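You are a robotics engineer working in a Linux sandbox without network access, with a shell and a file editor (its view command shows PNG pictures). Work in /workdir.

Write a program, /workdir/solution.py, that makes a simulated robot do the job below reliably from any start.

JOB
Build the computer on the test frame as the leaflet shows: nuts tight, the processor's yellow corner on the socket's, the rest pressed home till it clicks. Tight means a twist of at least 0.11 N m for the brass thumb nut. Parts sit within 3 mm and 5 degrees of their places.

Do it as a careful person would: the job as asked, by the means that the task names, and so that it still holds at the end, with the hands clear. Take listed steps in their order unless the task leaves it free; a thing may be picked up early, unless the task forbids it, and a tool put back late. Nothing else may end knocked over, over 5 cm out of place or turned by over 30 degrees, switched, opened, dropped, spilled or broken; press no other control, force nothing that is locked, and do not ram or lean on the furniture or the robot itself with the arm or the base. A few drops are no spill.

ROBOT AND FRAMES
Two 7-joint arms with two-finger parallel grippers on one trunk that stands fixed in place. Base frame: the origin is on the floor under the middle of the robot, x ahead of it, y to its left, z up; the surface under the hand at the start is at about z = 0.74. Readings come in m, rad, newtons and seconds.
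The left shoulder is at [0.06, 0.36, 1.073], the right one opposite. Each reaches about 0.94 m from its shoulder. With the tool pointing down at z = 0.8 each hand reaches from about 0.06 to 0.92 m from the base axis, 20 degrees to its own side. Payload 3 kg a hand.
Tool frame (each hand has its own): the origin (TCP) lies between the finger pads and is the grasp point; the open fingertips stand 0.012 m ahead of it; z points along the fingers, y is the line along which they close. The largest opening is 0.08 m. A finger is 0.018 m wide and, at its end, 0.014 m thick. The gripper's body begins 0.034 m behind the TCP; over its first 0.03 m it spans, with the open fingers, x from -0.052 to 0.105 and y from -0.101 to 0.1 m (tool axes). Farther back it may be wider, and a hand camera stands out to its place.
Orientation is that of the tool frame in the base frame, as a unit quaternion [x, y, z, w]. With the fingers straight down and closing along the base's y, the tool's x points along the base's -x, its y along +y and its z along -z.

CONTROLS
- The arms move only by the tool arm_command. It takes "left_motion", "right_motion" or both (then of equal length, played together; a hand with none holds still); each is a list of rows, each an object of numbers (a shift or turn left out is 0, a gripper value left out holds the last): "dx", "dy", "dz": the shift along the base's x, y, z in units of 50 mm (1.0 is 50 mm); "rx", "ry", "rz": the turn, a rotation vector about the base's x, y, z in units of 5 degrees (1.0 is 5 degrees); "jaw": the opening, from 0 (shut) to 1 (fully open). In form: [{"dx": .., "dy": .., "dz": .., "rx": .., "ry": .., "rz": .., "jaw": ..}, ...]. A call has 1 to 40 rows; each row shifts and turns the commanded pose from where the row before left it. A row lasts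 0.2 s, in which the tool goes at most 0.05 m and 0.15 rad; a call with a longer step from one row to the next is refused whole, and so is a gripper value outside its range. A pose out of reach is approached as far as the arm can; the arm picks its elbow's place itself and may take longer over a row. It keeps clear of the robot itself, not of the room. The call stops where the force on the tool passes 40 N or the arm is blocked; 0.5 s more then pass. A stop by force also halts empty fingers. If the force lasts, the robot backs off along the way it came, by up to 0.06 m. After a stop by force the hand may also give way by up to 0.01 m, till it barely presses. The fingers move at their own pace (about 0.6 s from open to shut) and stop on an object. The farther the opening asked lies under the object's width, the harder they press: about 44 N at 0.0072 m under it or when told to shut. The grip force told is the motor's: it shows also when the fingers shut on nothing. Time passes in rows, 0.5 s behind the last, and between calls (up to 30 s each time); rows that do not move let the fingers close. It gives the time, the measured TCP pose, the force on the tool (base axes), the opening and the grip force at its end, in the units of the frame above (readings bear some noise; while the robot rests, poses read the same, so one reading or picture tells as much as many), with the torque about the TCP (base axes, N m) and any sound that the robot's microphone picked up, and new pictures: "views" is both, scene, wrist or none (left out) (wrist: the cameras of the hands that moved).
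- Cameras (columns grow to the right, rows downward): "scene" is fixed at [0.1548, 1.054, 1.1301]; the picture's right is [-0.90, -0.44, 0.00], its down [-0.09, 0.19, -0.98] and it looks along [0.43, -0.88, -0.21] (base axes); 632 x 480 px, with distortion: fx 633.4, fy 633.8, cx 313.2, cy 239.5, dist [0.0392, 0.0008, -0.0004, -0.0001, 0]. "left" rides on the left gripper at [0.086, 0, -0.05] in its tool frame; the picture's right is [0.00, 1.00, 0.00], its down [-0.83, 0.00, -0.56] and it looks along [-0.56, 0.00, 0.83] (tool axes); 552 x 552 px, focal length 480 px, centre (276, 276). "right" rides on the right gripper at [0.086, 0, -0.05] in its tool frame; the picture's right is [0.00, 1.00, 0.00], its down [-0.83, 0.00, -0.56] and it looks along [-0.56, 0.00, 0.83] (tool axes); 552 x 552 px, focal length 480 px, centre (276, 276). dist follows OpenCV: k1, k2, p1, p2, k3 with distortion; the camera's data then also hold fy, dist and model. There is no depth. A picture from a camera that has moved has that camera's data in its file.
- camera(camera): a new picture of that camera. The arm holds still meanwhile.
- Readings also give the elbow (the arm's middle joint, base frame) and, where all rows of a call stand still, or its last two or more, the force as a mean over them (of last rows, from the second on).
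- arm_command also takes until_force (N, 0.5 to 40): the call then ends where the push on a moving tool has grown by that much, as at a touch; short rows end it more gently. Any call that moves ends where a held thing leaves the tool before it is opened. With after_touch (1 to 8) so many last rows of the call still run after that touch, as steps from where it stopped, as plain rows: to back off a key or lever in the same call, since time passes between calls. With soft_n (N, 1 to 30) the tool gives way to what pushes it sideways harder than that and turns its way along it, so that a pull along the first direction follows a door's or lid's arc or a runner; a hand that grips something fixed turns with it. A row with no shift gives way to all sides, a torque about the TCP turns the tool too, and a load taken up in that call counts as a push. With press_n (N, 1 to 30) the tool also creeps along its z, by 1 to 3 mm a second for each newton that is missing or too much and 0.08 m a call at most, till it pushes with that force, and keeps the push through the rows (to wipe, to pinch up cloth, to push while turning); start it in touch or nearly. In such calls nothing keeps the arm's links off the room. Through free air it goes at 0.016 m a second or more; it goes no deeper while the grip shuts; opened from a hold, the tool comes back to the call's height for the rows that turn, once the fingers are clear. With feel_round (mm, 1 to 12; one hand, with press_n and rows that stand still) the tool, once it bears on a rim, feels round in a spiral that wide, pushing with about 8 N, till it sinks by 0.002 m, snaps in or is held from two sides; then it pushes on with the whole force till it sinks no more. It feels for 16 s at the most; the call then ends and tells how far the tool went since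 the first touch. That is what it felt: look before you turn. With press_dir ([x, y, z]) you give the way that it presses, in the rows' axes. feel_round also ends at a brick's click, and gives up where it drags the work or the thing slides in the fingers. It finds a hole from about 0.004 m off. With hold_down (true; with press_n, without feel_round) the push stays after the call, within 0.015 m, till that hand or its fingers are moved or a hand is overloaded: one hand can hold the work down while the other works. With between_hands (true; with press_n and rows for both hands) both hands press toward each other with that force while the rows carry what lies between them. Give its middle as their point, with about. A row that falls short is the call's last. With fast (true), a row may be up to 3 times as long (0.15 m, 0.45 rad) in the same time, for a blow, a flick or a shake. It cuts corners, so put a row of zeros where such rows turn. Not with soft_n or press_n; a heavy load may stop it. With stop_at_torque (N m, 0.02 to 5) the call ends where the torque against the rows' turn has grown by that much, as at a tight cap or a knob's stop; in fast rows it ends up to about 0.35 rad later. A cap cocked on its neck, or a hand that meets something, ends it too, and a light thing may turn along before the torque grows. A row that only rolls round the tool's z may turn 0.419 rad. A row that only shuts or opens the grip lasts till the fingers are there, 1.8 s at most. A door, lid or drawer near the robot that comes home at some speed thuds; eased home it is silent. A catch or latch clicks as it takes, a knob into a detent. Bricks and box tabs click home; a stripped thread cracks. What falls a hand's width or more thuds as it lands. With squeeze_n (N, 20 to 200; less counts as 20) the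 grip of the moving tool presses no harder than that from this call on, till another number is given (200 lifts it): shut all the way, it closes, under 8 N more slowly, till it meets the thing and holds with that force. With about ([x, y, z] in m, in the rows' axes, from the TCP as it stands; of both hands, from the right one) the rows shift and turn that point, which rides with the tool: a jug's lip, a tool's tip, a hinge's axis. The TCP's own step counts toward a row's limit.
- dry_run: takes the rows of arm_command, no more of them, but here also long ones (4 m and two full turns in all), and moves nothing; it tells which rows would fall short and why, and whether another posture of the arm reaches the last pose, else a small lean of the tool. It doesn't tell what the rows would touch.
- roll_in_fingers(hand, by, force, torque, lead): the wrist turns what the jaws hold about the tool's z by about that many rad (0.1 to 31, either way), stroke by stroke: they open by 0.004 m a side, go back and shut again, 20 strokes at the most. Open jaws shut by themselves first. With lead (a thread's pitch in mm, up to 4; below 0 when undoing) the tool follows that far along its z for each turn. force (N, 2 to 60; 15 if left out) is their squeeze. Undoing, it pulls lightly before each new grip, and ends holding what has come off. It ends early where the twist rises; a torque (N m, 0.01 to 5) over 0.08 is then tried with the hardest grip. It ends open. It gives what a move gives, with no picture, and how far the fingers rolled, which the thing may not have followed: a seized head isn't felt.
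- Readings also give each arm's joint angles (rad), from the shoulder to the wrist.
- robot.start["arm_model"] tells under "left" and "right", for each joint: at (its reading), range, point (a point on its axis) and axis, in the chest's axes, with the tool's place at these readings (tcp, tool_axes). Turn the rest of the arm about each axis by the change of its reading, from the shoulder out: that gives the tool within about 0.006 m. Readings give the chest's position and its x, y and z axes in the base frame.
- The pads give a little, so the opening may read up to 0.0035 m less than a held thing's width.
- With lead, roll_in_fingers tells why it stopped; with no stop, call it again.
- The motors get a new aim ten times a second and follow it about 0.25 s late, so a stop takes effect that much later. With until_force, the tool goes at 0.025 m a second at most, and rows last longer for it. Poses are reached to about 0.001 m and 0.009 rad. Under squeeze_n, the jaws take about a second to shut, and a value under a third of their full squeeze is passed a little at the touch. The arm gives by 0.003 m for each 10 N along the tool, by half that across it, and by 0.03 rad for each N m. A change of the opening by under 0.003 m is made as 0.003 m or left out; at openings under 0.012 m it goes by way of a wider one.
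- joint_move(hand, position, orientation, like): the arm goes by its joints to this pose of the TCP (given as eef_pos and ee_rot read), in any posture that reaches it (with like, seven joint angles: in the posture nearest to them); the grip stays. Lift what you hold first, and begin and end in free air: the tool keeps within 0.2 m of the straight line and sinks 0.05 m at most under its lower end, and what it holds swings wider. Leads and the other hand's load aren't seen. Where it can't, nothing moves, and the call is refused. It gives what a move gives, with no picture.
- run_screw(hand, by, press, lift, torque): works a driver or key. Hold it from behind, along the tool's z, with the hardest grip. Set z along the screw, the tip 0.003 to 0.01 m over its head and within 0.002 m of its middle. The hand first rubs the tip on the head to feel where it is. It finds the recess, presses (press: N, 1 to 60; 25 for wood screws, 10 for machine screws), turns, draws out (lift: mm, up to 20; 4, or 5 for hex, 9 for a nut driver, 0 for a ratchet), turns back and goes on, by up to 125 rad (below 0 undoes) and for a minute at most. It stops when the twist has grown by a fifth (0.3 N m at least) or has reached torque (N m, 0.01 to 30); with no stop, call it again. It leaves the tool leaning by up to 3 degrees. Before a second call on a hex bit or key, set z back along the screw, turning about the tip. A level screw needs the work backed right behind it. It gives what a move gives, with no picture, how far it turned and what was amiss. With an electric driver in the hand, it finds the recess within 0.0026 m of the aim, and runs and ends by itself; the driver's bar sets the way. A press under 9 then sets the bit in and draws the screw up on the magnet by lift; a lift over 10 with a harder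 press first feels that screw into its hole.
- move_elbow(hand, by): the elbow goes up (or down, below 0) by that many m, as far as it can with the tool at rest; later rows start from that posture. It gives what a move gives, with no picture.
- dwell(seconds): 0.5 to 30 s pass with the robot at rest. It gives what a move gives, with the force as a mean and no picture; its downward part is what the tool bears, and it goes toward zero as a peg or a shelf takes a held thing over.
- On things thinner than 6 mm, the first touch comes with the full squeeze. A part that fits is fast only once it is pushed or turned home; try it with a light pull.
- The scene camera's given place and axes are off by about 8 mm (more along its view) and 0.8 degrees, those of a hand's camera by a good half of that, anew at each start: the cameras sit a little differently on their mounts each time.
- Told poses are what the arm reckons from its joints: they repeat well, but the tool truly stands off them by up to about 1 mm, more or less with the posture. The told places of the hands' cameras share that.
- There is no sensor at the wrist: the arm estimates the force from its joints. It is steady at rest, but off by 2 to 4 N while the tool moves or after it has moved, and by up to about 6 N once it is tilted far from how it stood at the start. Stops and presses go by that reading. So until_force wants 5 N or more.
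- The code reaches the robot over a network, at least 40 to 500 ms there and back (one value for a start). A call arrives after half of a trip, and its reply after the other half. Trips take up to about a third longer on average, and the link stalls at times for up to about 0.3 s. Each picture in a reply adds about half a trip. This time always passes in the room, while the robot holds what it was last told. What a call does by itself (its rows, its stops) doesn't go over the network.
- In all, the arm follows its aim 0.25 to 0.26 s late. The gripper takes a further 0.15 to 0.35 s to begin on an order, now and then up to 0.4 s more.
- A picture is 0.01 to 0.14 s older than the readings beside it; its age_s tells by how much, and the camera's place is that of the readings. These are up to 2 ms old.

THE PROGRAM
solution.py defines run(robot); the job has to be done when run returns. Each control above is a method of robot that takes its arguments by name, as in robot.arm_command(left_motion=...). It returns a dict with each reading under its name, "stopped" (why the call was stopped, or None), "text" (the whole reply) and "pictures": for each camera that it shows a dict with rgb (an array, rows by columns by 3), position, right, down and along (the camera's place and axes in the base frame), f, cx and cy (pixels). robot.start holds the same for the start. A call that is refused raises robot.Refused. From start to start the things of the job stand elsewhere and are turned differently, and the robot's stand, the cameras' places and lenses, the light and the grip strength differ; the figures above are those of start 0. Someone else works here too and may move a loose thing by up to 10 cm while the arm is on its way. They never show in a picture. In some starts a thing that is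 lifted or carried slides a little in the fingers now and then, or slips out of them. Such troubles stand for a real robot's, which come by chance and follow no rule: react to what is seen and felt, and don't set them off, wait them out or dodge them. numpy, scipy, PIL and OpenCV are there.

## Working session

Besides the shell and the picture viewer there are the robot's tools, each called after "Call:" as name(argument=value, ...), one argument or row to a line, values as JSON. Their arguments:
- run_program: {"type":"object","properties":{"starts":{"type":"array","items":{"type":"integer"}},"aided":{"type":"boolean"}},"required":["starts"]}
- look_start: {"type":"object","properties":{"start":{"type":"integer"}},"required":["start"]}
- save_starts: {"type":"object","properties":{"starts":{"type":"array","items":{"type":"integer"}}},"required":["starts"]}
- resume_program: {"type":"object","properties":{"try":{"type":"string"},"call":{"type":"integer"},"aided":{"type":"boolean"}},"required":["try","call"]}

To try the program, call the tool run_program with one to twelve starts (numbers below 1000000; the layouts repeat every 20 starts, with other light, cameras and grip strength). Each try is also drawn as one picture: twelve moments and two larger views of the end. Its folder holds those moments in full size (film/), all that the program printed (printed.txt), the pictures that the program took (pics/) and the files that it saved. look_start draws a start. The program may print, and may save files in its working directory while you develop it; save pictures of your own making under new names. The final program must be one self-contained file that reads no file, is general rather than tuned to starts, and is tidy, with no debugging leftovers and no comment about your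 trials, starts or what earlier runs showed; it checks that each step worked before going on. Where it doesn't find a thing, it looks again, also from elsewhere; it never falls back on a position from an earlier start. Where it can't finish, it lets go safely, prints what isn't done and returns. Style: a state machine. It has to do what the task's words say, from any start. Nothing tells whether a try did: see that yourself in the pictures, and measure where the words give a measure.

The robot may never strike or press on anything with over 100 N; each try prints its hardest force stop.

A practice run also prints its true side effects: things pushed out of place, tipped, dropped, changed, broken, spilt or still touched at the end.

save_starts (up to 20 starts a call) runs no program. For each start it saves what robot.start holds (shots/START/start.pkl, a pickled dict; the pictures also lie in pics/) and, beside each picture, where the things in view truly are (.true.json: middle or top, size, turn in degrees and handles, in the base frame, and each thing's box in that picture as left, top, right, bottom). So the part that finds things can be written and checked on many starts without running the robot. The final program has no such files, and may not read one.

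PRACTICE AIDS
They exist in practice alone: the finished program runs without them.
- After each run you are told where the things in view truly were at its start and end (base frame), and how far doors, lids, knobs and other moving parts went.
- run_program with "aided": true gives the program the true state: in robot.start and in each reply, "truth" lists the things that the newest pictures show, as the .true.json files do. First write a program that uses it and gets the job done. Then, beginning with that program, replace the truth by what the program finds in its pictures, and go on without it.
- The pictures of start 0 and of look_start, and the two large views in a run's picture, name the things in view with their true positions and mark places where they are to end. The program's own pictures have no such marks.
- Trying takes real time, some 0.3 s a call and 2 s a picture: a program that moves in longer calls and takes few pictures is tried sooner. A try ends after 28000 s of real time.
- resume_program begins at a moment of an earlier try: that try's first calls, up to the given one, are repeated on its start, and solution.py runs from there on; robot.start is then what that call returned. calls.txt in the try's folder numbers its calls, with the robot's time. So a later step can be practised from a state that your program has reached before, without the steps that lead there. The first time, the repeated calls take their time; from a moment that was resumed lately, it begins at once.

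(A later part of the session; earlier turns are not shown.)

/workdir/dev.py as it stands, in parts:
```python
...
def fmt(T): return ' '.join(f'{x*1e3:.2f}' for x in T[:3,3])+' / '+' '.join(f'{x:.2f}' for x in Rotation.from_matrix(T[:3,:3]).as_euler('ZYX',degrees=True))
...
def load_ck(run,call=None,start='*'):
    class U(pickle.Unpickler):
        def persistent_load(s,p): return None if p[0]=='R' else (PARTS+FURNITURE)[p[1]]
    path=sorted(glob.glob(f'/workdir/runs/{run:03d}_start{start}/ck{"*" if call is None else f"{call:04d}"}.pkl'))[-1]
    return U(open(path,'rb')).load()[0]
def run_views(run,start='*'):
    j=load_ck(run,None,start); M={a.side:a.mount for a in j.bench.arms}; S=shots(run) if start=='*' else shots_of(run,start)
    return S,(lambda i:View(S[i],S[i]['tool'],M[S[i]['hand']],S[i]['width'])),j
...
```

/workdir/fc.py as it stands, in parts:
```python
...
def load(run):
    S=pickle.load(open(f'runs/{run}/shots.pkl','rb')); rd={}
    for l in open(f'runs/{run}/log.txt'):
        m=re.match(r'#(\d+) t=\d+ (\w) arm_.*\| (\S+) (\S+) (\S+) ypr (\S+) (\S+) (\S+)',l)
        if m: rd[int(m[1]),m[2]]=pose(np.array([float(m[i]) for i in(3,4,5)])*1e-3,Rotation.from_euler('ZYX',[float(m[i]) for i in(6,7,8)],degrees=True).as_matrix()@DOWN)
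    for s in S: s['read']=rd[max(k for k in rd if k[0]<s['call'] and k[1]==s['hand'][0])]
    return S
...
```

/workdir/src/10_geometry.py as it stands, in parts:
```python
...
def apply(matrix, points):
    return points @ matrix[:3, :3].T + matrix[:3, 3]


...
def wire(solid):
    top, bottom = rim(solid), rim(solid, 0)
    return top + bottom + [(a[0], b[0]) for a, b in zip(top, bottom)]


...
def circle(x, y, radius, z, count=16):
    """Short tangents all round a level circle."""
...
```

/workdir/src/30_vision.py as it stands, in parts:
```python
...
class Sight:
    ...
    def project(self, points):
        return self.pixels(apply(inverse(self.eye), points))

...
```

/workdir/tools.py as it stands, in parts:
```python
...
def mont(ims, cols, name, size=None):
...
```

```bash
cd /workdir; cat ll.sh lg.sh tr.sh; cat live.py; cat stub_drop2.py stub_full.py; cat dev.py ed.py fd.py
```

```text
#!/bin/bash
/workdir/lg.sh /workdir/runs/$(printf %03d $1)_start$2 ${W:-250} | grep -v 'settled\|detect\|calibrated\|track_down\|follow \|elbow\|measure_base\|examine .* 1v' | sed -E 's/the commanded pose is now.*//; s/\.00//g; s/ real [0-9]+//; s/ 0\.[0-9]s$//'
#!/bin/bash
# the log without the robot calls, save for remarkable ones
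d=$1; [ -d "$d" ] || d=$(ls -d /workdir/runs/$(printf %03d $((10#${1:-0})))_* 2>/dev/null); [ -d "$d" ] || d=$(/workdir/last.sh)
grep -E '^[^#]|stopped|heard|reach|REFUSED|feel' $d/log.txt | sed -E 's/ T \[[^]]*\]//' | cut -c1-${2:-230}
#!/bin/bash
# troubles of a batch, with the lines before them
for d in /workdir/runs/$(printf %03d $1)_start${2:-*}; do echo "##### $d"; /workdir/lg.sh $d ${W:-190} | grep -v "settled\|follow\|detect\|elbow\|move by" | grep -B${3:-3} "TROUBLE\|Traceback\|REFUSED\|passed its limit\|set_aside\|^END" | grep -v '^--'; done
"""Development harness: the program of src/ with logging, and optionally the practice aid as its finder."""
import dev, traceback, time
from dev import *
G=dev.__dict__
NAMES={'test frame':'test frame','mainboard':'mainboard','thumb nut':'brass thumb nut','processor':'processor','chipset cooler':'copper chipset cooler','heat sink':'processor heat sink','fan':'processor fan','power module':'yellow power module','memory module':'red memory module','graphics card':'purple graphics card','mainboard tray':'black mainboard tray','component tray':'beige component tray','leaflet':'computer leaflet'}
R=[None]; J=[None]
def log(*a): R[0].log(*a)
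def truth_poses(kind,truth):
    out=[]
    for t in truth or []:
        if t['name']!=NAMES[kind.name]: continue
        c=np.array(t['centre']); lo,hi=kind.shape.solids[:,0].min(0),kind.shape.solids[:,1].max(0); mid=(lo+hi)/2
        if kind is LEAFLET:
            Rm=turn('z',t['yaw']); out.append([pose(np.r_[c[:2],.74]+Rm@[0,-.0965,0]+Rm@turn('x',63.2)@[0,.1485,0],Rm@turn('x',63.2))]); continue
        if t['tilt']<30: Rs=[turn('z',t['yaw'])]
        else: Rs=[turn('z',t['yaw']+k)@ON_SIDE for k in(0,90,180,270)]
        Ts=[pose(c-Rm@mid,Rm) for Rm in Rs]
        if kind in FURNITURE:
            for T in Ts: T[2,3]=.74
        out.append(Ts)
    return out
def aided_detect(kind,view,table,others):
    found=[]
    for Ts in truth_poses(kind,R[0].truth):
        fits=[Thing(kind,T) for T in Ts]
        if any(getattr(o,'kind',0) is kind and np.linalg.norm(o.middle-fits[0].middle)<.015 for o in others): continue
        if len(fits)>1 or kind not in FURNITURE:
            for f in fits: follow(f,view,others)
        found.append(max(fits,key=lambda f:f.score)); found[-1].score=.9
    return found
def nm(b): return getattr(getattr(b,'kind',None),'name','') or next((k.name for k in PARTS+FURNITURE if k.shape is b.shape),'base')
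def harness(aided=False,before=None,verbose=1):
    if aided: G['detect']=aided_detect
    det=G['detect']
    def detect(kind,view,*a,**k):
        t=time.time(); f=det(kind,view,*a,**k); log('    detect',kind.name,[(fmt(b.pose),round(float(b.score),2)) for b in sorted(f,key=lambda b:-b.score)[:5]],f'{time.time()-t:.1f}s'); return f
    G['detect']=detect
    srch=G['search']
    def search(body,views,*a,**k):
        p=body.pose; t=time.time(); s=srch(body,views,*a,**k); who=sys._getframe(1).f_code.co_name
        if who=='locate_base': who=sys._getframe(2).f_code.co_name
        if who not in('follow','calibrate','detect','slid','track_down') or s<.3 and sys._getframe(2).f_code.co_name=='take_stock': log(f'    {who} {nm(body)} {len(views)}v {s:.2f}{f"/{body.weakest:.2f}" if len(views)>1 else ""} @ {fmt(body.pose)} d {fd(difference(body.pose,p))} {time.time()-t:.1f}s')
        return s
    G['search']=search
    cal=G['calibrate']
    def calibrate(body,views,*a,**k):
        ok=cal(body,views,*a,**k); log('    calibrated',ok,len(views),round(body.support,2),fmt(body.pose),'mount',fd(difference(views[0].mount.error,np.eye(4)))); return ok
    G['calibrate']=calibrate
    def wrapm(cls,name,pre=None,post=None):
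        fn=getattr(cls,name)
        def w(self,*a,**k):
            if pre: pre(self,*a,**k)
            try: out=fn(self,*a,**k)
            except Trouble as e:
                if name.upper() in State.__members__: log('!! TROUBLE',name,e)
                raise
            if post: post(self,out,*a,**k)
            return out
        setattr(cls,name,w)
    def pre(name):
        def f(j):
            R[0].tag=f"{name}:{j.todo[0][0].name if j.todo else ''}"; log('==',R[0].tag,f'try {j.attempts} real {time.time()-T0:.0f} call {R[0].n}')
            if name in('find','pick','insert','screw','push','hand_over','survey','inspect'): checkpoint(j,name)
        return f
    def rel(j,out=None,*a):
        if j.part is not None: log('    on seat',j.part.kind.name,fmt(inverse(j.seat)@j.part.pose),round(float(j.part.support),2))
    for st in State:
        if st is not State.END: wrapm(Job,st.name.lower(),pre(st.name.lower()),rel if st is State.INSPECT else None)
    def opt(o): return f'{o.cost:.2f} {o.arm.side} hold {fmt(o.hold.pose@pose(rotation=DOWN))} open {o.opening*1e3:.1f} yaw {tool_yaw(o.place@o.hold.pose):.0f}' if o.cost<np.inf else 'none'
    wrapm(Job,'onward',post=lambda j,out:log('    plan',j.part.kind.name,' | '.join(map(opt,j.plan))))
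    td=G['track_down']
    def track_down(kind,views,*a,**k):
        t=time.time(); f=td(kind,views,*a,**k); log('    track',len(views),' '.join(f'[{np.round(b.middle*1e3)} t{tilt(b.pose):.0f} {b.score:.2f}]' for b in f),f'{time.time()-t:.0f}s',[(x['centre'],x['tilt']) for x in R[0].truth or [] if x['name']==NAMES[kind.name]]); return f
    G['track_down']=track_down
    wrapm(Arm,'press',post=lambda a,out,*x,**k:rel(J[0]))
    wrapm(Arm,'settle',post=lambda a,out,goal,*x:log('    settled',fd(difference(goal,a.pose))))
    wrapm(Job,'grasp',post=lambda j,out,o:log('    grip',fd(difference(o.arm.grip@o.hold.pose,np.eye(4))),len(o.arm.likeness.points)))
    wrapm(Job,'watch_load',post=lambda j,out,a:log('    held',fd(difference(a.grip@a.hold.pose,np.eye(4))),round(float(out.load.support),2)))
    wrapm(Job,'free_arc',post=lambda j,out,*a:log('    arc',out))
    T0=time.time()
    def checkpoint(j,name):
        import io
        kinds={id(k):('K',i) for i,k in enumerate(PARTS+FURNITURE)}
        class P(pickle.Pickler):
            def persistent_id(s,o): return ('R',0) if o is R[0] else kinds.get(id(o))
        f=open(f'ck{R[0].n+R[0].base:04d}.pkl','wb'); pics=[a.picture for a in j.bench.arms]
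        for a in j.bench.arms: a.picture=None
        bv=j.base_views
        if name!='insert': j.base_views=[]
        P(f).dump((j,name)); f.close(); j.base_views=bv
        for a,p in zip(j.bench.arms,pics): a.picture=p
    globals()["checkpoint_fn"]=checkpoint
    def run(robot,resume=None):
        r=R[0]=Rec(robot); log('BEGIN',time.strftime('%X')); r.strict=False; r.base=0; r.truth=robot.start.get('truth')
        try:
            if resume:
                class U(pickle.Unpickler):
                    def persistent_load(s,p): return r if p[0]=='R' else (PARTS+FURNITURE)[p[1]]
                path=glob.glob(f'/workdir/runs/{resume[0]:03d}_*/ck{resume[1]:04d}.pkl')[0]; r.base=resume[1]
                j,name=U(open(path,'rb')).load(); J[0]=j
                if before: name=before(j) or name
                first=[State[name.upper()]]; survey=Job.survey
                Job.survey=lambda s:first.pop() if first else survey(s)
            else:
                j=J[0]=Job(r)
                if before: before(j)
            j.run()
        except SystemError as e: log('ABORT',e)
        except Exception: log(traceback.format_exc())
        finally: r.save(); log('END',f'real {time.time()-T0:.0f}')
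    return run
import sys,os,re; sys.path.insert(0,'/workdir')
import live
from live import *
start=int(re.search(r'start(\d+)',os.getcwd())[1]); rng=np.random.default_rng(start)
# steps: (kind, how) ; how: None plain, 'd' drop on the way, 'f' flip
SETS={60:[(BOARD,'d'),(NUT,'d'),(NUT,'f'),(PROCESSOR,'f')],
      61:[(BOARD,None),(NUT,'f'),(COOLER,'f'),(MEMORY,'d')],
      62:[(BOARD,None),(PROCESSOR,'d'),(SINK,'f'),(FAN,'f')],
      73:[(BOARD,None),(POWER,None),(MEMORY,'d'),(CARD,'d')]}
STEPS=list(SETS[start]); HOW=[None]
ins,choose,hunt,fin=Job.insert,Job.choose,Job.hunt,Job.finish
def chooser(j):
    st=choose(j)
    if not STEPS: j.todo=[]; return State.FINISH
    kind,HOW[0]=STEPS.pop(0)
    while j.todo[0][0] is not kind: j.todo.pop(0)
    return st
def finisher(j):
    if j.todo and STEPS and j.todo[0][0] is not BOARD and not any(a.load for a in j.bench.arms):
        log('!! GAVE UP',j.todo.pop(0)[0].name); j.part=None; return State.CHOOSE
    return fin(j)
def drop(j):
    how,HOW[0]=HOW[0],None
    if not how: return ins(j)
    b,arm,part=j.bench,j.arm,j.part; kind=part.kind
    goal=raised(j.base.pose@j.on_base@inverse(arm.grip),(kind.rim+45)*MM)
    if how=='f':
        T=pose([rng.uniform(.5,.6),j.base.pose[1,3]+arm.sign*rng.uniform(.18,.3),.74+.15],facing(90*arm.sign))
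        b.travel(arm,T); T=pose(T[:3,3],facing(90*arm.sign,104)); arm.move(T); arm.move(raised(T,-.02))
        arm.load=None; arm.set_jaws(.08); arm.move(raised(T,.05)); arm.move(pose(T[:3,3]+UP*.05,facing(90*arm.sign)))
    else:
        s=rng.uniform(.5,1); T=shifted(goal,(arm.pose[:3,3]-goal[:3,3])*[1,1,0]*(1-s)); b.travel(arm,T)
        arm.load=None; arm.play(arm.path(arm.aim,[shifted(arm.aim,np.r_[rng.normal(size=2)*.02,.0])],.004),jaw=.08)
    b.forget(part); raise Trouble('TEST DROP')
Job.insert=drop; Job.choose=chooser; Job.finish=finisher
for f,n in((drop,'insert'),(chooser,'choose'),(finisher,'finish')): f.__name__=n
run=live.harness(aided=False)
import sys; sys.path.insert(0,'/workdir')
import live
run=live.harness(aided=False)
import pickle, sys, glob, time, re
for f in sorted(glob.glob('/workdir/src/*.py')):
    exec(compile(open(f).read(),f,'exec'))
Colour._missing_=classmethod(lambda c,v:c.PURPLE)
class Rec:
    """Development only: logs every call and keeps the pictures."""
    def __init__(s,robot):
        s._r=robot; s.start=robot.start; s.Refused=robot.Refused; s.shots=[]; s.f=open('log.txt','w'); s.n=0; s.tag=''; s.strict=True; s.h='left'; s.w={h:robot.start.get(h+'_grip_width') for h in('left','right')}
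    def log(s,*a): print(*a,file=s.f,flush=True)
    def __getattr__(s,name):
        fn=getattr(s._r,name)
        def call(**k):
            try: rep=fn(**k)
            except s._r.Refused as e:
                s.log('REFUSED',name,str(e)[:300]); raise
            s.n+=1
            for h in s.w: s.w[h]=rep.get(h+'_grip_width',s.w[h])
            h=k.get('hand') or k.get('camera') or ('left' if 'left_motion' in k else 'right' if 'right_motion' in k else s.h); s.h=h
            opts={a:(b if not a.endswith('motion') else len(b)) for a,b in k.items() if a not in('hand','camera')}
            if name=='move_elbow': s.log('    elbow',rep[h+'_elbow'],rep[h+'_joint angles'])
            ex=[l[:260] for l in rep['text'].split('\n') if not l.startswith(('left_','right_','chest','time','left joints','right joints','pictures','truth','stops so far'))]
            if 'truth' in rep: s.truth=rep['truth']
            if name=='camera': s.log(f'#{s.n} camera {h}')
            elif k.get('views')=='wrist':
                p=dict(rep['pictures'][h]); p.update(hand=h,width=s.w[h],tag=s.tag,truth=rep.get('truth'),call=s.n,tool=pose(rep[h+'_eef_pos'],Rotation.from_quat(rep[h+'_ee_rot']).as_matrix())); s.shots.append(p)
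                s.log(f'#{s.n} shot {len(s.shots)-1} {h} {s.tag}')
            elif name=='dry_run': s.log(f'#{s.n} dry',rep['text'][:160].replace('\n',' | '))
            else:
                R=Rotation.from_quat(rep[h+'_ee_rot']).as_matrix()@DOWN
                e=Rotation.from_matrix(R).as_euler('ZYX',degrees=True)
                s.log(f"#{s.n} t={rep['time']:.0f} {h[0]} {name[:4]} {' '.join(f'{a[-6:]}={b:.3g}' if isinstance(b,float) else f'{a[-6:]}={b}' for a,b in opts.items())} | {' '.join(f'{x*1e3:.1f}' for x in rep[h+'_eef_pos'])} ypr {e[0]:.1f} {e[1]:.1f} {e[2]:.1f} F {rep[h+'_force']} T {rep[h+'_wrist_torque']} w {rep[h+'_grip_width']*1e3:.1f}/{rep[h+'_grip_force']:.0f}",*ex)
            if s.strict and 'passed its limit' in rep['text']: raise SystemError('force stop')
            return rep
        return call
    def save(s): pickle.dump(s.shots,open('shots.pkl','wb'))
def fmt(T): return ' '.join(f'{x*1e3:.2f}' for x in T[:3,3])+' / '+' '.join(f'{x:.2f}' for x in Rotation.from_matrix(T[:3,:3]).as_euler('ZYX',degrees=True))
def fd(t): return ' '.join(f'{x*1e3:.2f}' for x in t[:3])+' / '+' '.join(f'{x:.2f}' for x in np.degrees(t[3:]))
def main(fn):
    def run(robot):
        r=Rec(robot)
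        try: fn(r)
        except SystemError as e: r.log('ABORT',e)
        finally: r.save()
    return run

def views_of(S,mount): return [View(s,s['tool'],mount,s['width']) for s in S]
def shots(run): return pickle.load(open(glob.glob(f'/workdir/runs/{run:03d}_*')[0]+'/shots.pkl','rb'))
import warnings; warnings.filterwarnings('ignore',message='Gimbal')
def load_ck(run,call=None,start='*'):
    class U(pickle.Unpickler):
        def persistent_load(s,p): return None if p[0]=='R' else (PARTS+FURNITURE)[p[1]]
    path=sorted(glob.glob(f'/workdir/runs/{run:03d}_start{start}/ck{"*" if call is None else f"{call:04d}"}.pkl'))[-1]
    return U(open(path,'rb')).load()[0]
def run_views(run,start='*'):
    j=load_ck(run,None,start); M={a.side:a.mount for a in j.bench.arms}; S=shots(run) if start=='*' else shots_of(run,start)
    return S,(lambda i:View(S[i],S[i]['tool'],M[S[i]['hand']],S[i]['width'])),j
def shots_of(run,start): return pickle.load(open(f'/workdir/runs/{run:03d}_start{start}/shots.pkl','rb'))
import glob
def _file(a):
    fs=[f for f in sorted(glob.glob('/workdir/src/*.py')) for _ in range(open(f).read().count(a))]
    assert len(fs)==1,(a,fs); return fs[0]
def sub(p,*pairs):
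    for a,b in zip(pairs[::2],pairs[1::2]):
        f=_file(a) if p.isdigit() else p; s=open(f).read(); assert s.count(a)==1,(f,a); open(f,'w').write(s.replace(a,b))
def between(p,a,b,new):
    p=_file(a) if p.isdigit() else p
    s=open(p).read(); i=s.index(a); j=s.index(b,i+1) if b else len(s); open(p,'w').write(s[:i]+new+s[j:])
from dev import *
from tools import *
def draw(view,bodies,zoom=2,crop=None,others=(),at=None):
    im=cv2.resize(view.rgb,None,fx=zoom,fy=zoom,interpolation=cv2.INTER_CUBIC); allp=[]
    for b in bodies:
        P=apply(b.pose,b.shape.points); s=view.sees(P,list(bodies)+list(others)); u=(view.project(P[s])+0.5)*zoom-0.5; allp.append(u)
        for x,y in u: cv2.circle(im,(int(round(x*16)),int(round(y*16))),14,(255,0,255),-1,cv2.LINE_AA,4)
    if crop:
        u=np.concatenate(allp); c=((u.min(0)+u.max(0))/2).astype(int) if len(u) else np.array([int(276*zoom)]*2)
        if at is not None: c=((view.project(np.array([at]))[0]+.5)*zoom).astype(int)
        c=np.clip(c,crop//2,int(552*zoom)-crop//2); im=im[c[1]-crop//2:c[1]+crop//2,c[0]-crop//2:c[0]+crop//2]
    return im
src=open('/workdir/fitdims.py').read(); exec(src[src.index('def dims'):])
```

```bash
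cd /workdir; ./ll.sh 036 73 | grep -v track | cut -c1-220 | head -120
```

```text
BEGIN 00:37:39
== survey:mainboard try 0 call 0
== choose:mainboard try 0 call 18
== find:mainboard try 0 call 18
== pick:mainboard try 0 call 20
== find:mainboard try 0 call 40
== pick:mainboard try 0 call 42
    examine mainboard 2v 0.50/0.40 @ 364.72 90.57 755.20 / -91.56 0.10 -0.13 d 0.23 -0.28 0.14 / -0.09 0.01 0.05
    examine mainboard 2v 0.51/0.44 @ 365 90.53 755.13 / -91.55 0.13 -0.19 d 0.27 -0.04 -0.07 / 0.03 0.06 0.02
    grip 0.25 0.07 -0.49 / -0.13 0.07 0.05 389
    plan mainboard 0.32 left hold -73.30 0 29 / 90 0 0 open 36.0 yaw -2 | none | 0.33 left hold -73.30 0 29 / 90 0 0 open 36.0 yaw -1
== insert:mainboard try 0 call 58
    held 0.25 0.07 -0.49 / -0.13 0.07 0.05 0.51
    held 0.25 0.07 -0.49 / -0.13 0.07 0.05 0.48
    on seat mainboard 0.43 0.51 1.49 / 0.02 0.02 0.16 0.51
== inspect:mainboard try 0 call 67
    examine mainboard 2v 0.46/0.42 @ 394.79 -173.46 766.28 / -91.28 0.02 -0.19 d 0.16 -0.31 0.25 / 0.11 0.22 0.08
    examine mainboard 2v 0.47/0.43 @ 394.82 -173.49 766.31 / -91.25 0.10 -0.24 d 0.04 -0.03 0.03 / 0.09 0.05 0.03
    on seat mainboard -0.26 -0.04 1.14 / 0.09 0.10 -0.24 0.47
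== choose:mainboard try 0 call 72
== find:power module try 0 call 72
== pick:power module try 0 call 75
== find:power module try 0 call 95
== pick:power module try 0 call 98
    examine power module 2v 0.48/0.46 @ 404.37 -423.98 749.28 / 11.39 89.83 102.89 d -0.02 -0.04 0.11 / 0.02 -0.05 0.04
    examine power module 2v 0.48/0.46 @ 404.37 -423.98 749.28 / 15.11 89.80 106.62 d -0 -0.01 0 / 0.02 -0.03 -0.01
#104 t=238 r arm_ motion=8 _force=7 | 416.1 -441.0 764.6 ypr -1.0 -0.1 0.2 F [0.6, -0.1, 0.1] w 46.0/0 stopped in row 8 (right hand): the force on the tool passed its limit at 40 N (the readings are from after the stop);
!! TROUBLE pick the fingers met something on their way to the power module
== recover:power module try 1 call 104
== find:power module try 1 call 106
== pick:power module try 1 call 123
    examine power module 2v 0.44/0.43 @ 404.58 -423.91 749.02 / -73.17 89.46 18.56 d 0.06 -0.02 -0.03 / 0.08 -0.04 0.10
    examine power module 2v 0.45/0.43 @ 404.58 -423.91 749.03 / -67.16 89.52 24.54 d 0 0 0.01 / 0.07 -0.03 0.03
#129 t=335 r arm_ motion=9 _force=7 | 416.0 -440.5 764.2 ypr -1.9 -0.0 -0.6 F [-0.4, 0.9, 0.0] w 46.0/0 stopped in row 9 (right hand): the force on the tool passed its limit at 40 N (the readings are from after the stop)
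!! TROUBLE pick the fingers met something on their way to the power module
== recover:power module try 2 call 129
== find:power module try 2 call 131
== pick:power module try 2 call 149
    examine power module 2v 0.45/0.41 @ 404.37 -423.88 749.39 / -65.48 89.55 26.14 d 0.10 0.02 0.06 / 0.07 -0.06 0.15
    examine power module 2v 0.46/0.43 @ 404.40 -423.86 749.35 / -55.65 89.59 35.89 d 0.03 0.02 -0.04 / 0.07 -0.04 0.09
#155 t=429 r arm_ motion=8 _force=7 | 416.9 -440.9 764.4 ypr -1.8 -0.2 -0.6 F [-1.8, 2.2, 1.0] w 46.0/0 stopped in row 8 (right hand): the force on the tool passed its limit at 40 N (the readings are from after the stop)
!! TROUBLE pick the fingers met something on their way to the power module
== recover:power module try 3 call 155
== find:power module try 3 call 157
== pick:power module try 3 call 173
    examine power module 2v 0.44/0.44 @ 404.46 -423.85 749.12 / -74.75 89.45 16.90 d 0.05 0.13 0.32 / 0.10 -0.04 0.04
    examine power module 2v 0.45/0.45 @ 404.47 -423.84 749.11 / -69.39 89.53 22.24 d 0.02 0.01 -0 / 0.09 -0.02 0.03
#179 t=520 r arm_ motion=8 _force=7 | 415.6 -440.7 764.2 ypr -1.8 -0.5 -0.6 F [-1.1, 1.4, 0.1] w 46.0/0 stopped in row 8 (right hand): the force on the tool passed its limit at 40 N (the readings are from after the stop)
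!! TROUBLE pick the fingers met something on their way to the power module
== recover:power module try 4 call 179
== find:power module try 4 call 181
== pick:power module try 4 call 198
    examine power module 2v 0.47/0.43 @ 404.25 -423.69 749.35 / -78.23 89.60 13.49 d -0.09 0.47 0.54 / 0.06 0.04 -0.05
    examine power module 2v 0.43/0.39 @ 404.18 -423.66 749.44 / -91.33 89.56 0.39 d -0.07 0.02 0.09 / -0.04 0.09 -0.01
#204 t=612 r arm_ motion=9 _force=7 | 415.4 -440.8 763.9 ypr -1.7 -0.0 -0.7 F [-0.9, 0.7, 2.5] w 46.0/0 stopped in row 9 (right hand): the force on the tool changed by as much as was asked; the commanded pose now lies on
!! TROUBLE pick the fingers met something on their way to the power module
== recover:power module try 5 call 204
== find:power module try 5 call 206
== pick:power module try 5 call 222
    examine power module 2v 0.46/0.45 @ 404.51 -423.95 749.32 / -44.21 89.64 47.18 d 0.08 0.09 0.28 / 0.05 -0.03 0.09
    examine power module 2v 0.46/0.46 @ 404.56 -423.94 749.27 / -38.97 89.66 52.36 d 0.05 0.01 -0.05 / 0.04 -0 0.05
#228 t=703 r arm_ motion=8 _force=7 | 416.3 -441.1 764.3 ypr -1.4 -0.1 -0.5 F [0.7, 1.5, -0.2] w 46.0/0 stopped in row 8 (right hand): the force on the tool passed its limit at 40 N (the readings are from after the stop)
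!! TROUBLE pick the fingers met something on their way to the power module
== recover:power module try 6 call 228
== find:power module try 6 call 230
== pick:power module try 6 call 247
    examine power module 2v 0.43/0.43 @ 404.44 -423.81 749.08 / -66.65 89.53 24.98 d 0.03 0.19 0.27 / 0.08 -0.05 0.03
    examine power module 2v 0.44/0.44 @ 404.47 -423.78 749.05 / -57.49 89.57 34.12 d 0.03 0.03 -0.03 / 0.07 -0.04 0.03
    grip -0.25 0.04 -0.42 / 0.02 -0.12 -0.21 378
    plan power module 1.60 right hold -12.57 22.62 16.85 / 90 0 -90 open 46.7 yaw -2 | none | none
== set_aside:power module try 6 call 256
#260 t=819 r move by=0.3 | 387.9 95.1 777.2 ypr -1.8 -0.1 0.2 F [0.6, 0.8, -1.0] w 33.0/34 right hand out of reach, approached as far as the arm can: row 1
    on seat power module -360.67 -35.11 -17.05 / 99.37 89.82 99.63 0.44
== find:power module try 7 call 264
== pick:power module try 7 call 300
    examine power module 2v 0.42/0.38 @ 365.43 112.01 749.57 / -77.26 89.07 14.04 d -0.62 0.46 1.42 / 0.18 0.05 0.11
    examine power module 2v 0.44/0.44 @ 365.36 112.14 749.77 / -80.99 89.22 10.38 d -0.06 0.13 0.20 / 0.14 0.08 -0.07
    grip -0.21 0.28 0.08 / 0.02 0.02 0.18 353
    plan power module 1.18 left hold -8.30 0 13 / 0 -90 0 open 59.5 yaw -92 | 0.99 right hold 0 0 33 / -90 0 0 open 23.4 yaw -180 | 1.62 right hold 0 0 33 / -90 0 0 open 23.4 yaw -1
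== hand_over:power module try 7 call 318
    held -0.21 0.28 0.08 / 0.02 0.02 0.18 0.29
    examine power module 2v 0.28/0.19 @ 347.36 -250.59 937.03 / -90.27 0.30 0.09 d 0.11 -0.34 0.62 / 0.15 -0.10 -0.01
    examine power module 2v 0.33/0.33 @ 347.44 -250.62 937.44 / -90.20 0.44 0.19 d 0.08 -0.02 0.41 / 0.15 -0.10 0.07
    grip -0.27 0.01 -0.24 / 0 0.30 -0.18 363
#336 t=1052 l arm_ motion=28 | 358.9 18.4 980.3 ypr -77.1 -78.4 -1.9 F [0.5, 0.7, -2.0] w 61.2/0 left hand out of reach, approached as far as the arm can: row 6 (row 6: joint 6 at its end (1 is at the shoulder); short by
!! TROUBLE hand_over the left hand was stopped on its way
== recover:power module try 8 call 336
    plan power module 1.18 left hold -8.30 0 13 / 0 -90 0 open 59.5 yaw -92 | 0.99 right hold 0 0 33 / -90 0 0 open 23.4 yaw -180 | 1.62 right hold 0 0 33 / -90 0 0 open 23.4 yaw -1
== insert:power module try 8 call 336
#337 t=1053 l arm_ motion=25 | 357.6 20.1 980.4 ypr -77.1 -77.9 -1.8 F [0.3, 0.4, -1.5] w 61.2/0 left hand out of reach, approached as far as the arm can: row 3 (row 3: joint 6 at its end (1 is at the shoulder); short by
!! TROUBLE insert the left hand was stopped on its way
== recover:power module try 9 call 337
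== set_aside:power module try 9 call 337
#338 t=1057 l arm_ motion=25 | 356.7 29.2 981.4 ypr -76.2 -76.4 -1.8 F [1.1, 0.0, -1.8] w 61.2/0 left hand out of reach, approached as far as the arm can: row 3 (row 3: joint 6 at its end (1 is at the shoulder); short by
!! TROUBLE set_aside the left hand was stopped on its way
== recover:power module try 10 call 338
    plan power module 1.18 left hold -8.30 0 13 / 0 -90 0 open 59.5 yaw -92 | 0.99 right hold 0 0 33 / -90 0 0 open 23.4 yaw -180 | 1.62 right hold 0 0 33 / -90 0 0 open 23.4 yaw -1
== insert:power module try 10 call 338
#339 t=1058 l arm_ motion=25 | 356.5 30.2 981.2 ypr -75.1 -75.9 -3.0 F [0.4, -1.3, -1.2] w 61.2/0 left hand out of reach, approached as far as the arm can: row 3 (row 3: joint 6 at its end (1 is at the shoulder); short b
!! TROUBLE insert the left hand was stopped on its way
== recover:power module try 11 call 339
== set_aside:power module try 11 call 339
#340 t=1062 l arm_ motion=25 | 356.5 42.5 981.4 ypr -74.3 -74.5 -2.6 F [0.0, -1.9, -2.1] w 61.2/0 left hand out of reach, approached as far as the arm can: row 3 (row 3: joint 4, 6 at its end (1 is at the shoulder); shor
!! TROUBLE set_aside the left hand was stopped on its way
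== recover:power module try 12 call 340
== finish:power module try 12 call 340
#341 t=1069 r arm_ motion=7 _force=6 | 347.8 -250.4 807.4 ypr 179.8 -0.1 -0.5 F [-1.0, 1.6, -0.9] w 11.2/34 stopped in row 5 (right hand): the force on the tool changed by as much as was asked; the commanded pose now lie
#344 t=1073 l arm_ motion=24 | 356.0 44.9 981.8 ypr -73.9 -73.7 -2.6 F [-0.5, -1.4, -1.4] w 61.2/0 left hand out of reach, approached as far as the arm can: row 3 (row 3: joint 4, 6 at its end (1 is at the shoulder); sho
!! TROUBLE finish the left hand was stopped on its way
END/workdir/lg.sh: line 3: 10#: invalid integer constant (error token is "10#")
```

```bash
cd /workdir; grep -E '^#(9[89]|10[0-6]|24[7-9]|25[0-9]|26[0-4]|31[89]|32[0-9]|33[0-7]) ' runs/036_start73/log.txt | cut -c1-420; cat tools.py
```

```text
#98 shot 33 right find:power module
#99 t=231 r arm_ motion=13 | 432.3 -395.4 825.7 ypr -1.0 0.2 -0.0 F [-1.7, 0.8, 0.6] T [-0.14, -0.11, 0.02] w 46.0/0
#100 shot 34 right pick:power module
#101 t=234 r arm_ motion=7 | 415.4 -440.8 805.6 ypr -1.0 0.2 -0.0 F [-1.3, 0.0, 1.5] T [-0.07, 0.03, 0.06] w 46.0/0
#102 shot 35 right pick:power module
#103 t=236 r arm_ motion=2 | 415.3 -441.2 795.0 ypr -1.0 -0.1 0.2 F [0.1, 1.6, 1.4] T [-0.14, 0.02, 0.01] w 46.0/0
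#104 t=238 r arm_ motion=8 _force=7 | 416.1 -441.0 764.6 ypr -1.0 -0.1 0.2 F [0.6, -0.1, 0.1] T [0.09, 0.02, 0.01] w 46.0/0 stopped in row 8 (right hand): the force on the tool passed its limit at 40 N (the readings are from after the stop); the commanded pose is now the measured one
#105 t=240 r arm_ motion=1 | 416.1 -440.9 764.5 ypr -1.0 -0.1 0.2 F [0.5, -0.2, 0.4] T [0.1, 0.02, 0.03] w 53.9/0
#106 t=242 r arm_ motion=6 | 416.0 -441.3 804.0 ypr -1.0 -0.1 0.2 F [0.2, 0.7, -0.9] T [-0.04, 0.02, 0.09] w 53.9/0
#247 shot 87 right find:power module
#248 t=789 r arm_ motion=9 | 431.9 -395.5 825.5 ypr -1.7 -0.1 -0.3 F [0.0, 1.1, 1.2] T [-0.18, 0.1, -0.05] w 47.1/0
#249 shot 88 right pick:power module
#250 t=793 r arm_ motion=7 | 426.6 -440.7 807.2 ypr -1.7 -0.1 -0.5 F [-0.9, -0.8, -1.0] T [0.05, 0.09, -0.04] w 47.1/0
#251 shot 89 right pick:power module
#252 t=795 r arm_ motion=2 | 426.6 -440.8 797.3 ypr -1.7 -0.1 -0.5 F [-0.8, 0.9, -0.1] T [-0.11, -0.07, -0.07] w 47.1/0
#253 t=797 r arm_ motion=9 _force=7 | 426.4 -440.9 761.3 ypr -1.7 -0.1 -0.5 F [0.9, 1.1, 0.6] T [-0.18, 0.05, 0.01] w 47.1/0
#254 t=799 r arm_ motion=1 | 426.3 -441.2 761.4 ypr -1.7 -0.1 -0.5 F [1.1, 0.7, -0.2] T [-0.18, 0.07, 0.03] w 33.0/34
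#255 shot 90 right pick:power module
#256 t=802 r arm_ motion=6 | 426.3 -441.6 782.2 ypr -1.7 -0.1 -0.5 F [-0.6, 0.5, -1.7] T [-0.2, 0.08, 0.05] w 33.0/34
#257 t=808 l arm_ motion=11 | 420.2 515.5 979.8 ypr 0.2 0.3 0.0 F [3.2, -0.1, -1.9] T [0.03, 0.38, 0.11] w 80.1/0
#258 t=810 l join sition=[0.42010000000000003, 0.5153617285127823, 0.9799] tation=[0.0, 1.0, 0.0, 0.0] like=[-0.707636824917808, -0.368, 0.3, 2.681, 0.2, 0.812, -0.239] | 420.0 515.5 979.6 ypr 0.2 -0.2 -0.0 F [2.6, -1.2, -1.6] T [0.16, 0.3, 0.08] w 80.1/0
#259 t=817 r arm_ motion=29 | 388.0 95.3 776.7 ypr -1.8 -0.1 0.2 F [-1.3, 1.7, 0.1] T [-0.21, -0.06, 0.01] w 33.0/34
#260 t=819 r move by=0.3 | 387.9 95.1 777.2 ypr -1.8 -0.1 0.2 F [0.6, 0.8, -1.0] T [-0.24, 0.14, 0.0] w 33.0/34 right hand out of reach, approached as far as the arm can: row 1
#261 t=820 r arm_ motion=2 _force=7 | 387.5 95.5 776.8 ypr -1.8 0.0 0.2 F [-0.7, 1.4, -1.5] T [-0.3, 0.04, -0.04] w 33.0/34
#262 t=823 r arm_ motion=12 ress_n=5 ss_dir=[0, 0, -1] | 387.5 95.5 761.5 ypr -1.8 0.0 0.1 F [-2.3, -0.6, 4.8] T [-0.17, -0.12, 0.02] w 33.0/34
#263 t=825 r arm_ motion=1 | 387.6 95.6 761.6 ypr -1.8 -0.1 0.2 F [-1.8, 0.6, 0.3] T [-0.11, -0.17, -0.04] w 47.1/0
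#264 t=826 r arm_ motion=5 | 387.1 95.0 794.5 ypr -1.8 -0.1 0.2 F [0.0, 1.4, 0.8] T [-0.29, 0.1, -0.03] w 47.1/0
#318 t=1014 l arm_ motion=6 | 365.2 99.2 778.5 ypr -91.5 -0.5 -0.3 F [0.1, 0.7, -2.7] T [0.01, 0.13, -0.06] w 51.0/34
#319 t=1019 l arm_ motion=18 | 351.4 -239.4 952.3 ypr -90.0 0.2 -0.1 F [3.1, -0.3, -0.6] T [0.25, 0.36, 0.03] w 51.0/34
#320 t=1023 l arm_ motion=17 | 352.1 -240.4 953.4 ypr -18.4 -89.6 -71.6 F [0.6, 0.6, -2.0] T [-0.06, 0.42, 0.29] w 51.0/34
#321 shot 110 left hand_over:power module
#322 t=1025 r arm_ motion=2 | 419.9 -668.2 999.5 ypr 0.1 0.1 0.0 F [0.3, 0.1, -0.6] T [-0.02, 0.14, 0.0] w 80.1/0
#323 t=1032 r arm_ motion=28 | 429.0 -268.6 999.6 ypr 179.9 -0.3 0.2 F [-1.1, 1.2, 0.1] T [-0.1, -0.04, 0.0] w 23.1/0
#324 t=1033 r arm_ motion=2 | 428.6 -268.5 1032.9 ypr 179.9 -0.3 0.2 F [-1.1, 0.2, -0.8] T [-0.13, -0.03, 0.03] w 23.1/0
#325 t=1035 r arm_ motion=8 | 325.0 -294.6 1033.1 ypr 179.9 -0.5 -0.3 F [-0.5, 1.1, -0.3] T [-0.23, 0.02, 0.02] w 23.1/0
#326 shot 111 right hand_over:power module
#327 t=1038 r arm_ motion=7 | 352.0 -248.7 1018.4 ypr 179.9 -0.3 0.0 F [-0.6, 1.0, 0.3] T [-0.17, 0.09, -0.11] w 23.1/0
#328 shot 112 right hand_over:power module
#329 t=1040 r arm_ motion=2 | 347.4 -251.8 1005.9 ypr 179.8 -0.0 -0.7 F [-0.1, 1.0, -0.6] T [-0.06, 0.08, 0.06] w 23.1/0
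#330 t=1043 r arm_ motion=9 _force=7 | 347.6 -250.8 971.3 ypr 179.8 -0.1 -0.5 F [0.5, 2.5, 0.7] T [-0.34, 0.12, -0.09] w 23.1/0
#331 t=1044 r arm_ motion=1 | 347.6 -250.8 970.2 ypr 179.8 -0.1 -0.6 F [0.7, 2.0, 0.0] T [-0.15, 0.11, 0.02] w 11.4/34
#332 shot 113 right hand_over:power module
#333 t=1046 l arm_ motion=1 | 351.6 -239.7 953.0 ypr -0.1 -89.7 -90.1 F [1.9, -0.1, -2.1] T [-0.19, 0.32, -0.02] w 61.2/0
#334 t=1048 l arm_ motion=5 | 352.1 -205.0 952.6 ypr 18.4 -89.8 -108.5 F [0.1, -0.4, -3.8] T [-0.27, 0.22, 0.22] w 61.2/0
#335 t=1050 l arm_ motion=6 | 351.0 -4.9 953.0 ypr -45.0 -89.9 -45.0 F [-0.2, -1.1, -2.3] T [-0.15, 0.4, 0.31] w 61.2/0
#336 t=1052 l arm_ motion=28 | 358.9 18.4 980.3 ypr -77.1 -78.4 -1.9 F [0.5, 0.7, -2.0] T [-0.09, 0.25, 0.17] w 61.2/0 left hand out of reach, approached as far as the arm can: row 6 (row 6: joint 6 at its end (1 is at the shoulder); short by 0.009 m and 0.105 rad)
#337 t=1053 l arm_ motion=25 | 357.6 20.1 980.4 ypr -77.1 -77.9 -1.8 F [0.3, 0.4, -1.5] T [-0.06, 0.23, 0.3] w 61.2/0 left hand out of reach, approached as far as the arm can: row 3 (row 3: joint 6 at its end (1 is at the shoulder); short by 0.008 m and 0.087 rad)
import numpy as np, cv2, pickle, json
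from PIL import Image
def mont(ims, cols, name, size=None):
    ims=[np.asarray(Image.open(i).convert('RGB')) if isinstance(i,str) else i for i in ims]
    if size: ims=[cv2.resize(i,size,interpolation=cv2.INTER_AREA if size[0]<i.shape[1] else cv2.INTER_CUBIC) for i in ims]
    h=max(i.shape[0] for i in ims); w=max(i.shape[1] for i in ims)
    rows=(len(ims)+cols-1)//cols
    M=np.zeros((rows*h,cols*w,3),np.uint8)
    for k,i in enumerate(ims):
        M[k//cols*h:k//cols*h+i.shape[0],k%cols*w:k%cols*w+i.shape[1]]=i
    Image.fromarray(M).save(name)
```

```bash
cd /workdir; cat > t.py <<'E'
from fd import *
S,V,j=run_views(36,73)
j=load_ck(36,98,73)
print([(t.kind.name,fmt(t.pose)) for t in j.bench.things])
ims=[]
for i in (33,34,35):
    v=V(i); im=cv2.resize(v.rgb,None,fx=1.2,fy=1.2)
    for t in j.bench.things:
        if t.kind is PARTS_TRAY:
            for s in t.shape.solids:
                for a,b in wire(s):
                    P=apply(t.pose,np.array([a,b])); P=np.linspace(P[0],P[1],30); u=(v.project(P)*1.2).astype(int)
                    for x,y in u: cv2.circle(im,(int(x),int(y)),0,(255,0,255),-1)
    ims.append(im)
mont(ims,3,'v.png')
E
OMP_NUM_THREADS=1 python3 t.py
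```

```text
[('computer', '393.94 -173.41 765.53 / -91.37 0.06 -0.06'), ('mainboard tray', '393.42 111.98 740.00 / -91.48 0.00 0.00'), ('leaflet', '676.74 -169.97 872.17 / -92.20 0.00 61.70'), ('component tray', '378.94 -464.89 740.00 / -0.72 0.00 0.00'), ('power module', '404.25 -423.75 749.75 / -91.46 90.00 0.00'), ('chipset cooler', '470.22 -372.38 744.00 / -90.59 0.00 0.00'), ('processor', '303.11 -465.53 752.80 / -90.95 0.00 0.00'), ('memory module', '340.24 -360.85 744.50 / -90.69 0.00 0.00'), ('memory module', '339.89 -400.93 744.50 / -90.75 0.00 0.00'), ('heat sink', '302.93 -540.79 744.00 / -90.74 0.00 0.00'), ('fan', '393.09 -541.63 744.00 / -90.70 0.00 0.00'), ('thumb nut', '495.40 124.33 744.00 / -109.50 0.00 0.00'), ('thumb nut', '496.94 179.18 744.00 / -115.50 0.00 0.00'), ('thumb nut', '492.50 13.77 744.00 / -112.51 0.00 0.00'), ('thumb nut', '493.85 69.20 744.00 / -112.51 0.00 0.00'), ('graphics card', '497.19 -503.58 743.50 / -90.69 0.00 0.00')]
```

View /workdir/v.png

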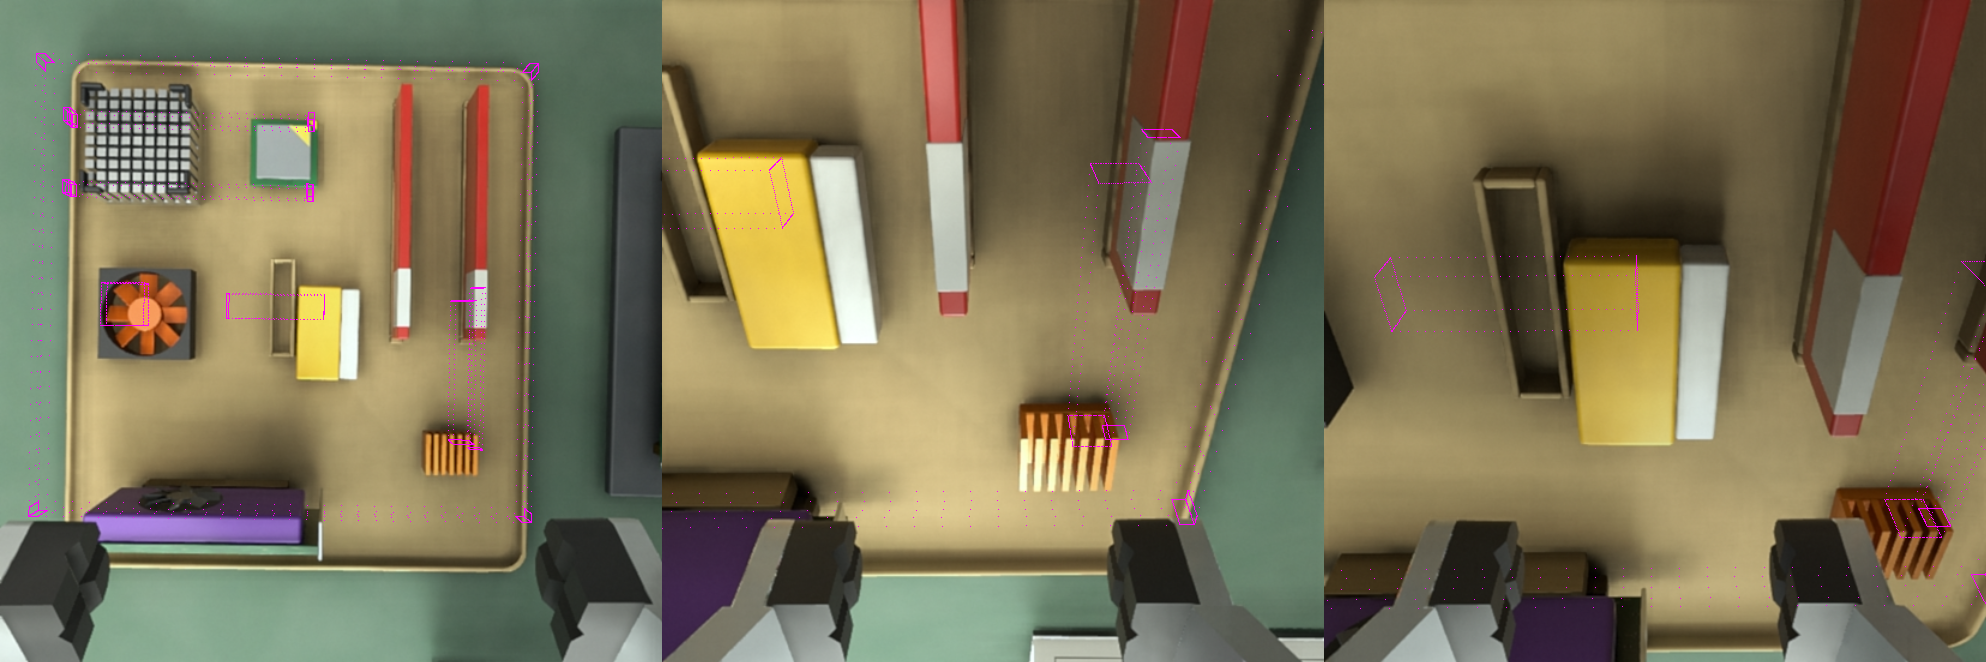

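```bash
cd /workdir; grep -E 'tray|shot .* survey' runs/036_start73/log.txt | grep -v '^#.*arm_' | cut -c1-420 | head -30; cat > t.py <<'E'
import json,glob
for s in range(20):
    T={}
    for f in glob.glob(f'/workdir/shots/{s}/pics/*.true.json')+glob.glob(f'/workdir/shots/{s}/*.true.json'):
        d=json.load(open(f)); d=d if isinstance(d,list) else d.get('things',d)
        for t in d: T[t['name']]=t
    print(s,[(n[:9],T[n]['centre'][:2],T[n].get('yaw')) for n in('test frame','black mainboard tray','beige component tray') if n in T])
E
python3 t.py
```

```text
#3 shot 0 left survey:mainboard
    detect mainboard tray [('396.62 113.42 740.00 / -90.90 0.00 0.00', 0.59), ('409.84 103.73 740.00 / -0.97 0.00 0.00', 0.49), ('397.46 168.55 740.00 / -90.99 0.00 0.00', 0.43)] 0.5s
    detect component tray [] 0.4s
#7 shot 1 right survey:mainboard
    detect mainboard tray [('394.86 59.03 740.00 / -91.42 0.00 0.00', 0.34)] 0.3s
    detect component tray [] 0.6s
#10 shot 2 right survey:mainboard
    detect mainboard tray [] 0.4s
    detect component tray [('383.46 -467.60 740.00 / -0.50 0.00 0.00', 0.53), ('396.33 -457.83 740.00 / -90.52 0.00 0.00', 0.52), ('389.93 -440.44 740.00 / 179.46 0.00 0.00', 0.29)] 0.6s
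#13 shot 3 right survey:mainboard
#15 shot 4 right survey:mainboard
    detect component tray [('389.33 -441.06 740.00 / 179.40 0.00 0.00', 0.41)] 0.5s
#18 shot 5 left survey:mainboard
    detect mainboard tray [('408.32 101.09 740.00 / -1.09 0.00 0.00', 0.45), ('394.64 62.15 740.00 / -90.89 0.00 0.00', 0.25)] 0.6s
0 [('test fram', [0.691, -0.006], -180.0), ('black mai', [0.651, 0.254], -88.0), ('beige com', [0.639, -0.298], -92.0)]
1 [('test fram', [0.445, -0.163], -89.0), ('black mai', [0.439, 0.125], -89.0), ('beige com', [0.431, -0.477], -86.0)]
2 [('test fram', [0.588, 0.04], -161.0), ('black mai', [0.585, 0.334], -93.0), ('beige com', [0.592, -0.277], -97.0)]
3 [('test fram', [0.483, -0.066], -78.0), ('black mai', [0.49, 0.228], -95.0), ('beige com', [0.478, -0.341], -91.0)]
4 [('test fram', [0.365, -0.16], -177.0), ('beige com', [0.404, -0.439], -93.0)]
5 [('test fram', [0.417, -0.122], 169.0), ('black mai', [0.436, 0.167], -93.0), ('beige com', [0.448, -0.403], -91.0)]
6 [('test fram', [0.41, -0.159], -82.0), ('black mai', [0.389, 0.141], -98.0), ('beige com', [0.395, -0.474], -92.0)]
7 [('test fram', [0.468, -0.014], -109.0), ('black mai', [0.456, 0.291], -89.0)]
8 [('test fram', [0.382, -0.173], -91.0), ('black mai', [0.394, 0.117], -86.0), ('beige com', [0.381, -0.474], -96.0)]
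9 [('test fram', [0.443, -0.018], 77.0), ('black mai', [0.451, 0.293], -93.0), ('beige com', [0.453, -0.296], -89.0)]
10 [('test fram', [0.429, -0.025], -86.0), ('black mai', [0.436, 0.306], -81.0)]
11 [('test fram', [0.505, 0.023], -91.0), ('black mai', [0.495, 0.3], -95.0), ('beige com', [0.478, -0.312], -85.0)]
12 [('test fram', [0.458, -0.004], -76.0), ('black mai', [0.443, 0.289], -89.0)]
13 [('test fram', [0.394, -0.174], -92.0), ('beige com', [0.394, -0.456], -91.0)]
14 [('test fram', [0.391, -0.12], 172.0), ('black mai', [0.391, 0.191], -87.0)]
15 [('test fram', [0.456, -0.113], -92.0), ('black mai', [0.44, 0.166], -83.0), ('beige com', [0.443, -0.425], -94.0)]
16 [('test fram', [0.639, -0.02], 172.0), ('black mai', [0.638, 0.267], -92.0), ('beige com', [0.64, -0.291], -87.0)]
17 [('test fram', [0.457, -0.007], -72.0), ('black mai', [0.509, 0.285], -90.0), ('beige com', [0.488, -0.293], -89.0)]
18 [('test fram', [0.386, -0.166], -87.0), ('beige com', [0.403, -0.443], -92.0)]
19 [('test fram', [0.447, -0.103], -81.0), ('black mai', [0.443, 0.178], -89.0), ('beige com', [0.429, -0.433], -87.0)]
```

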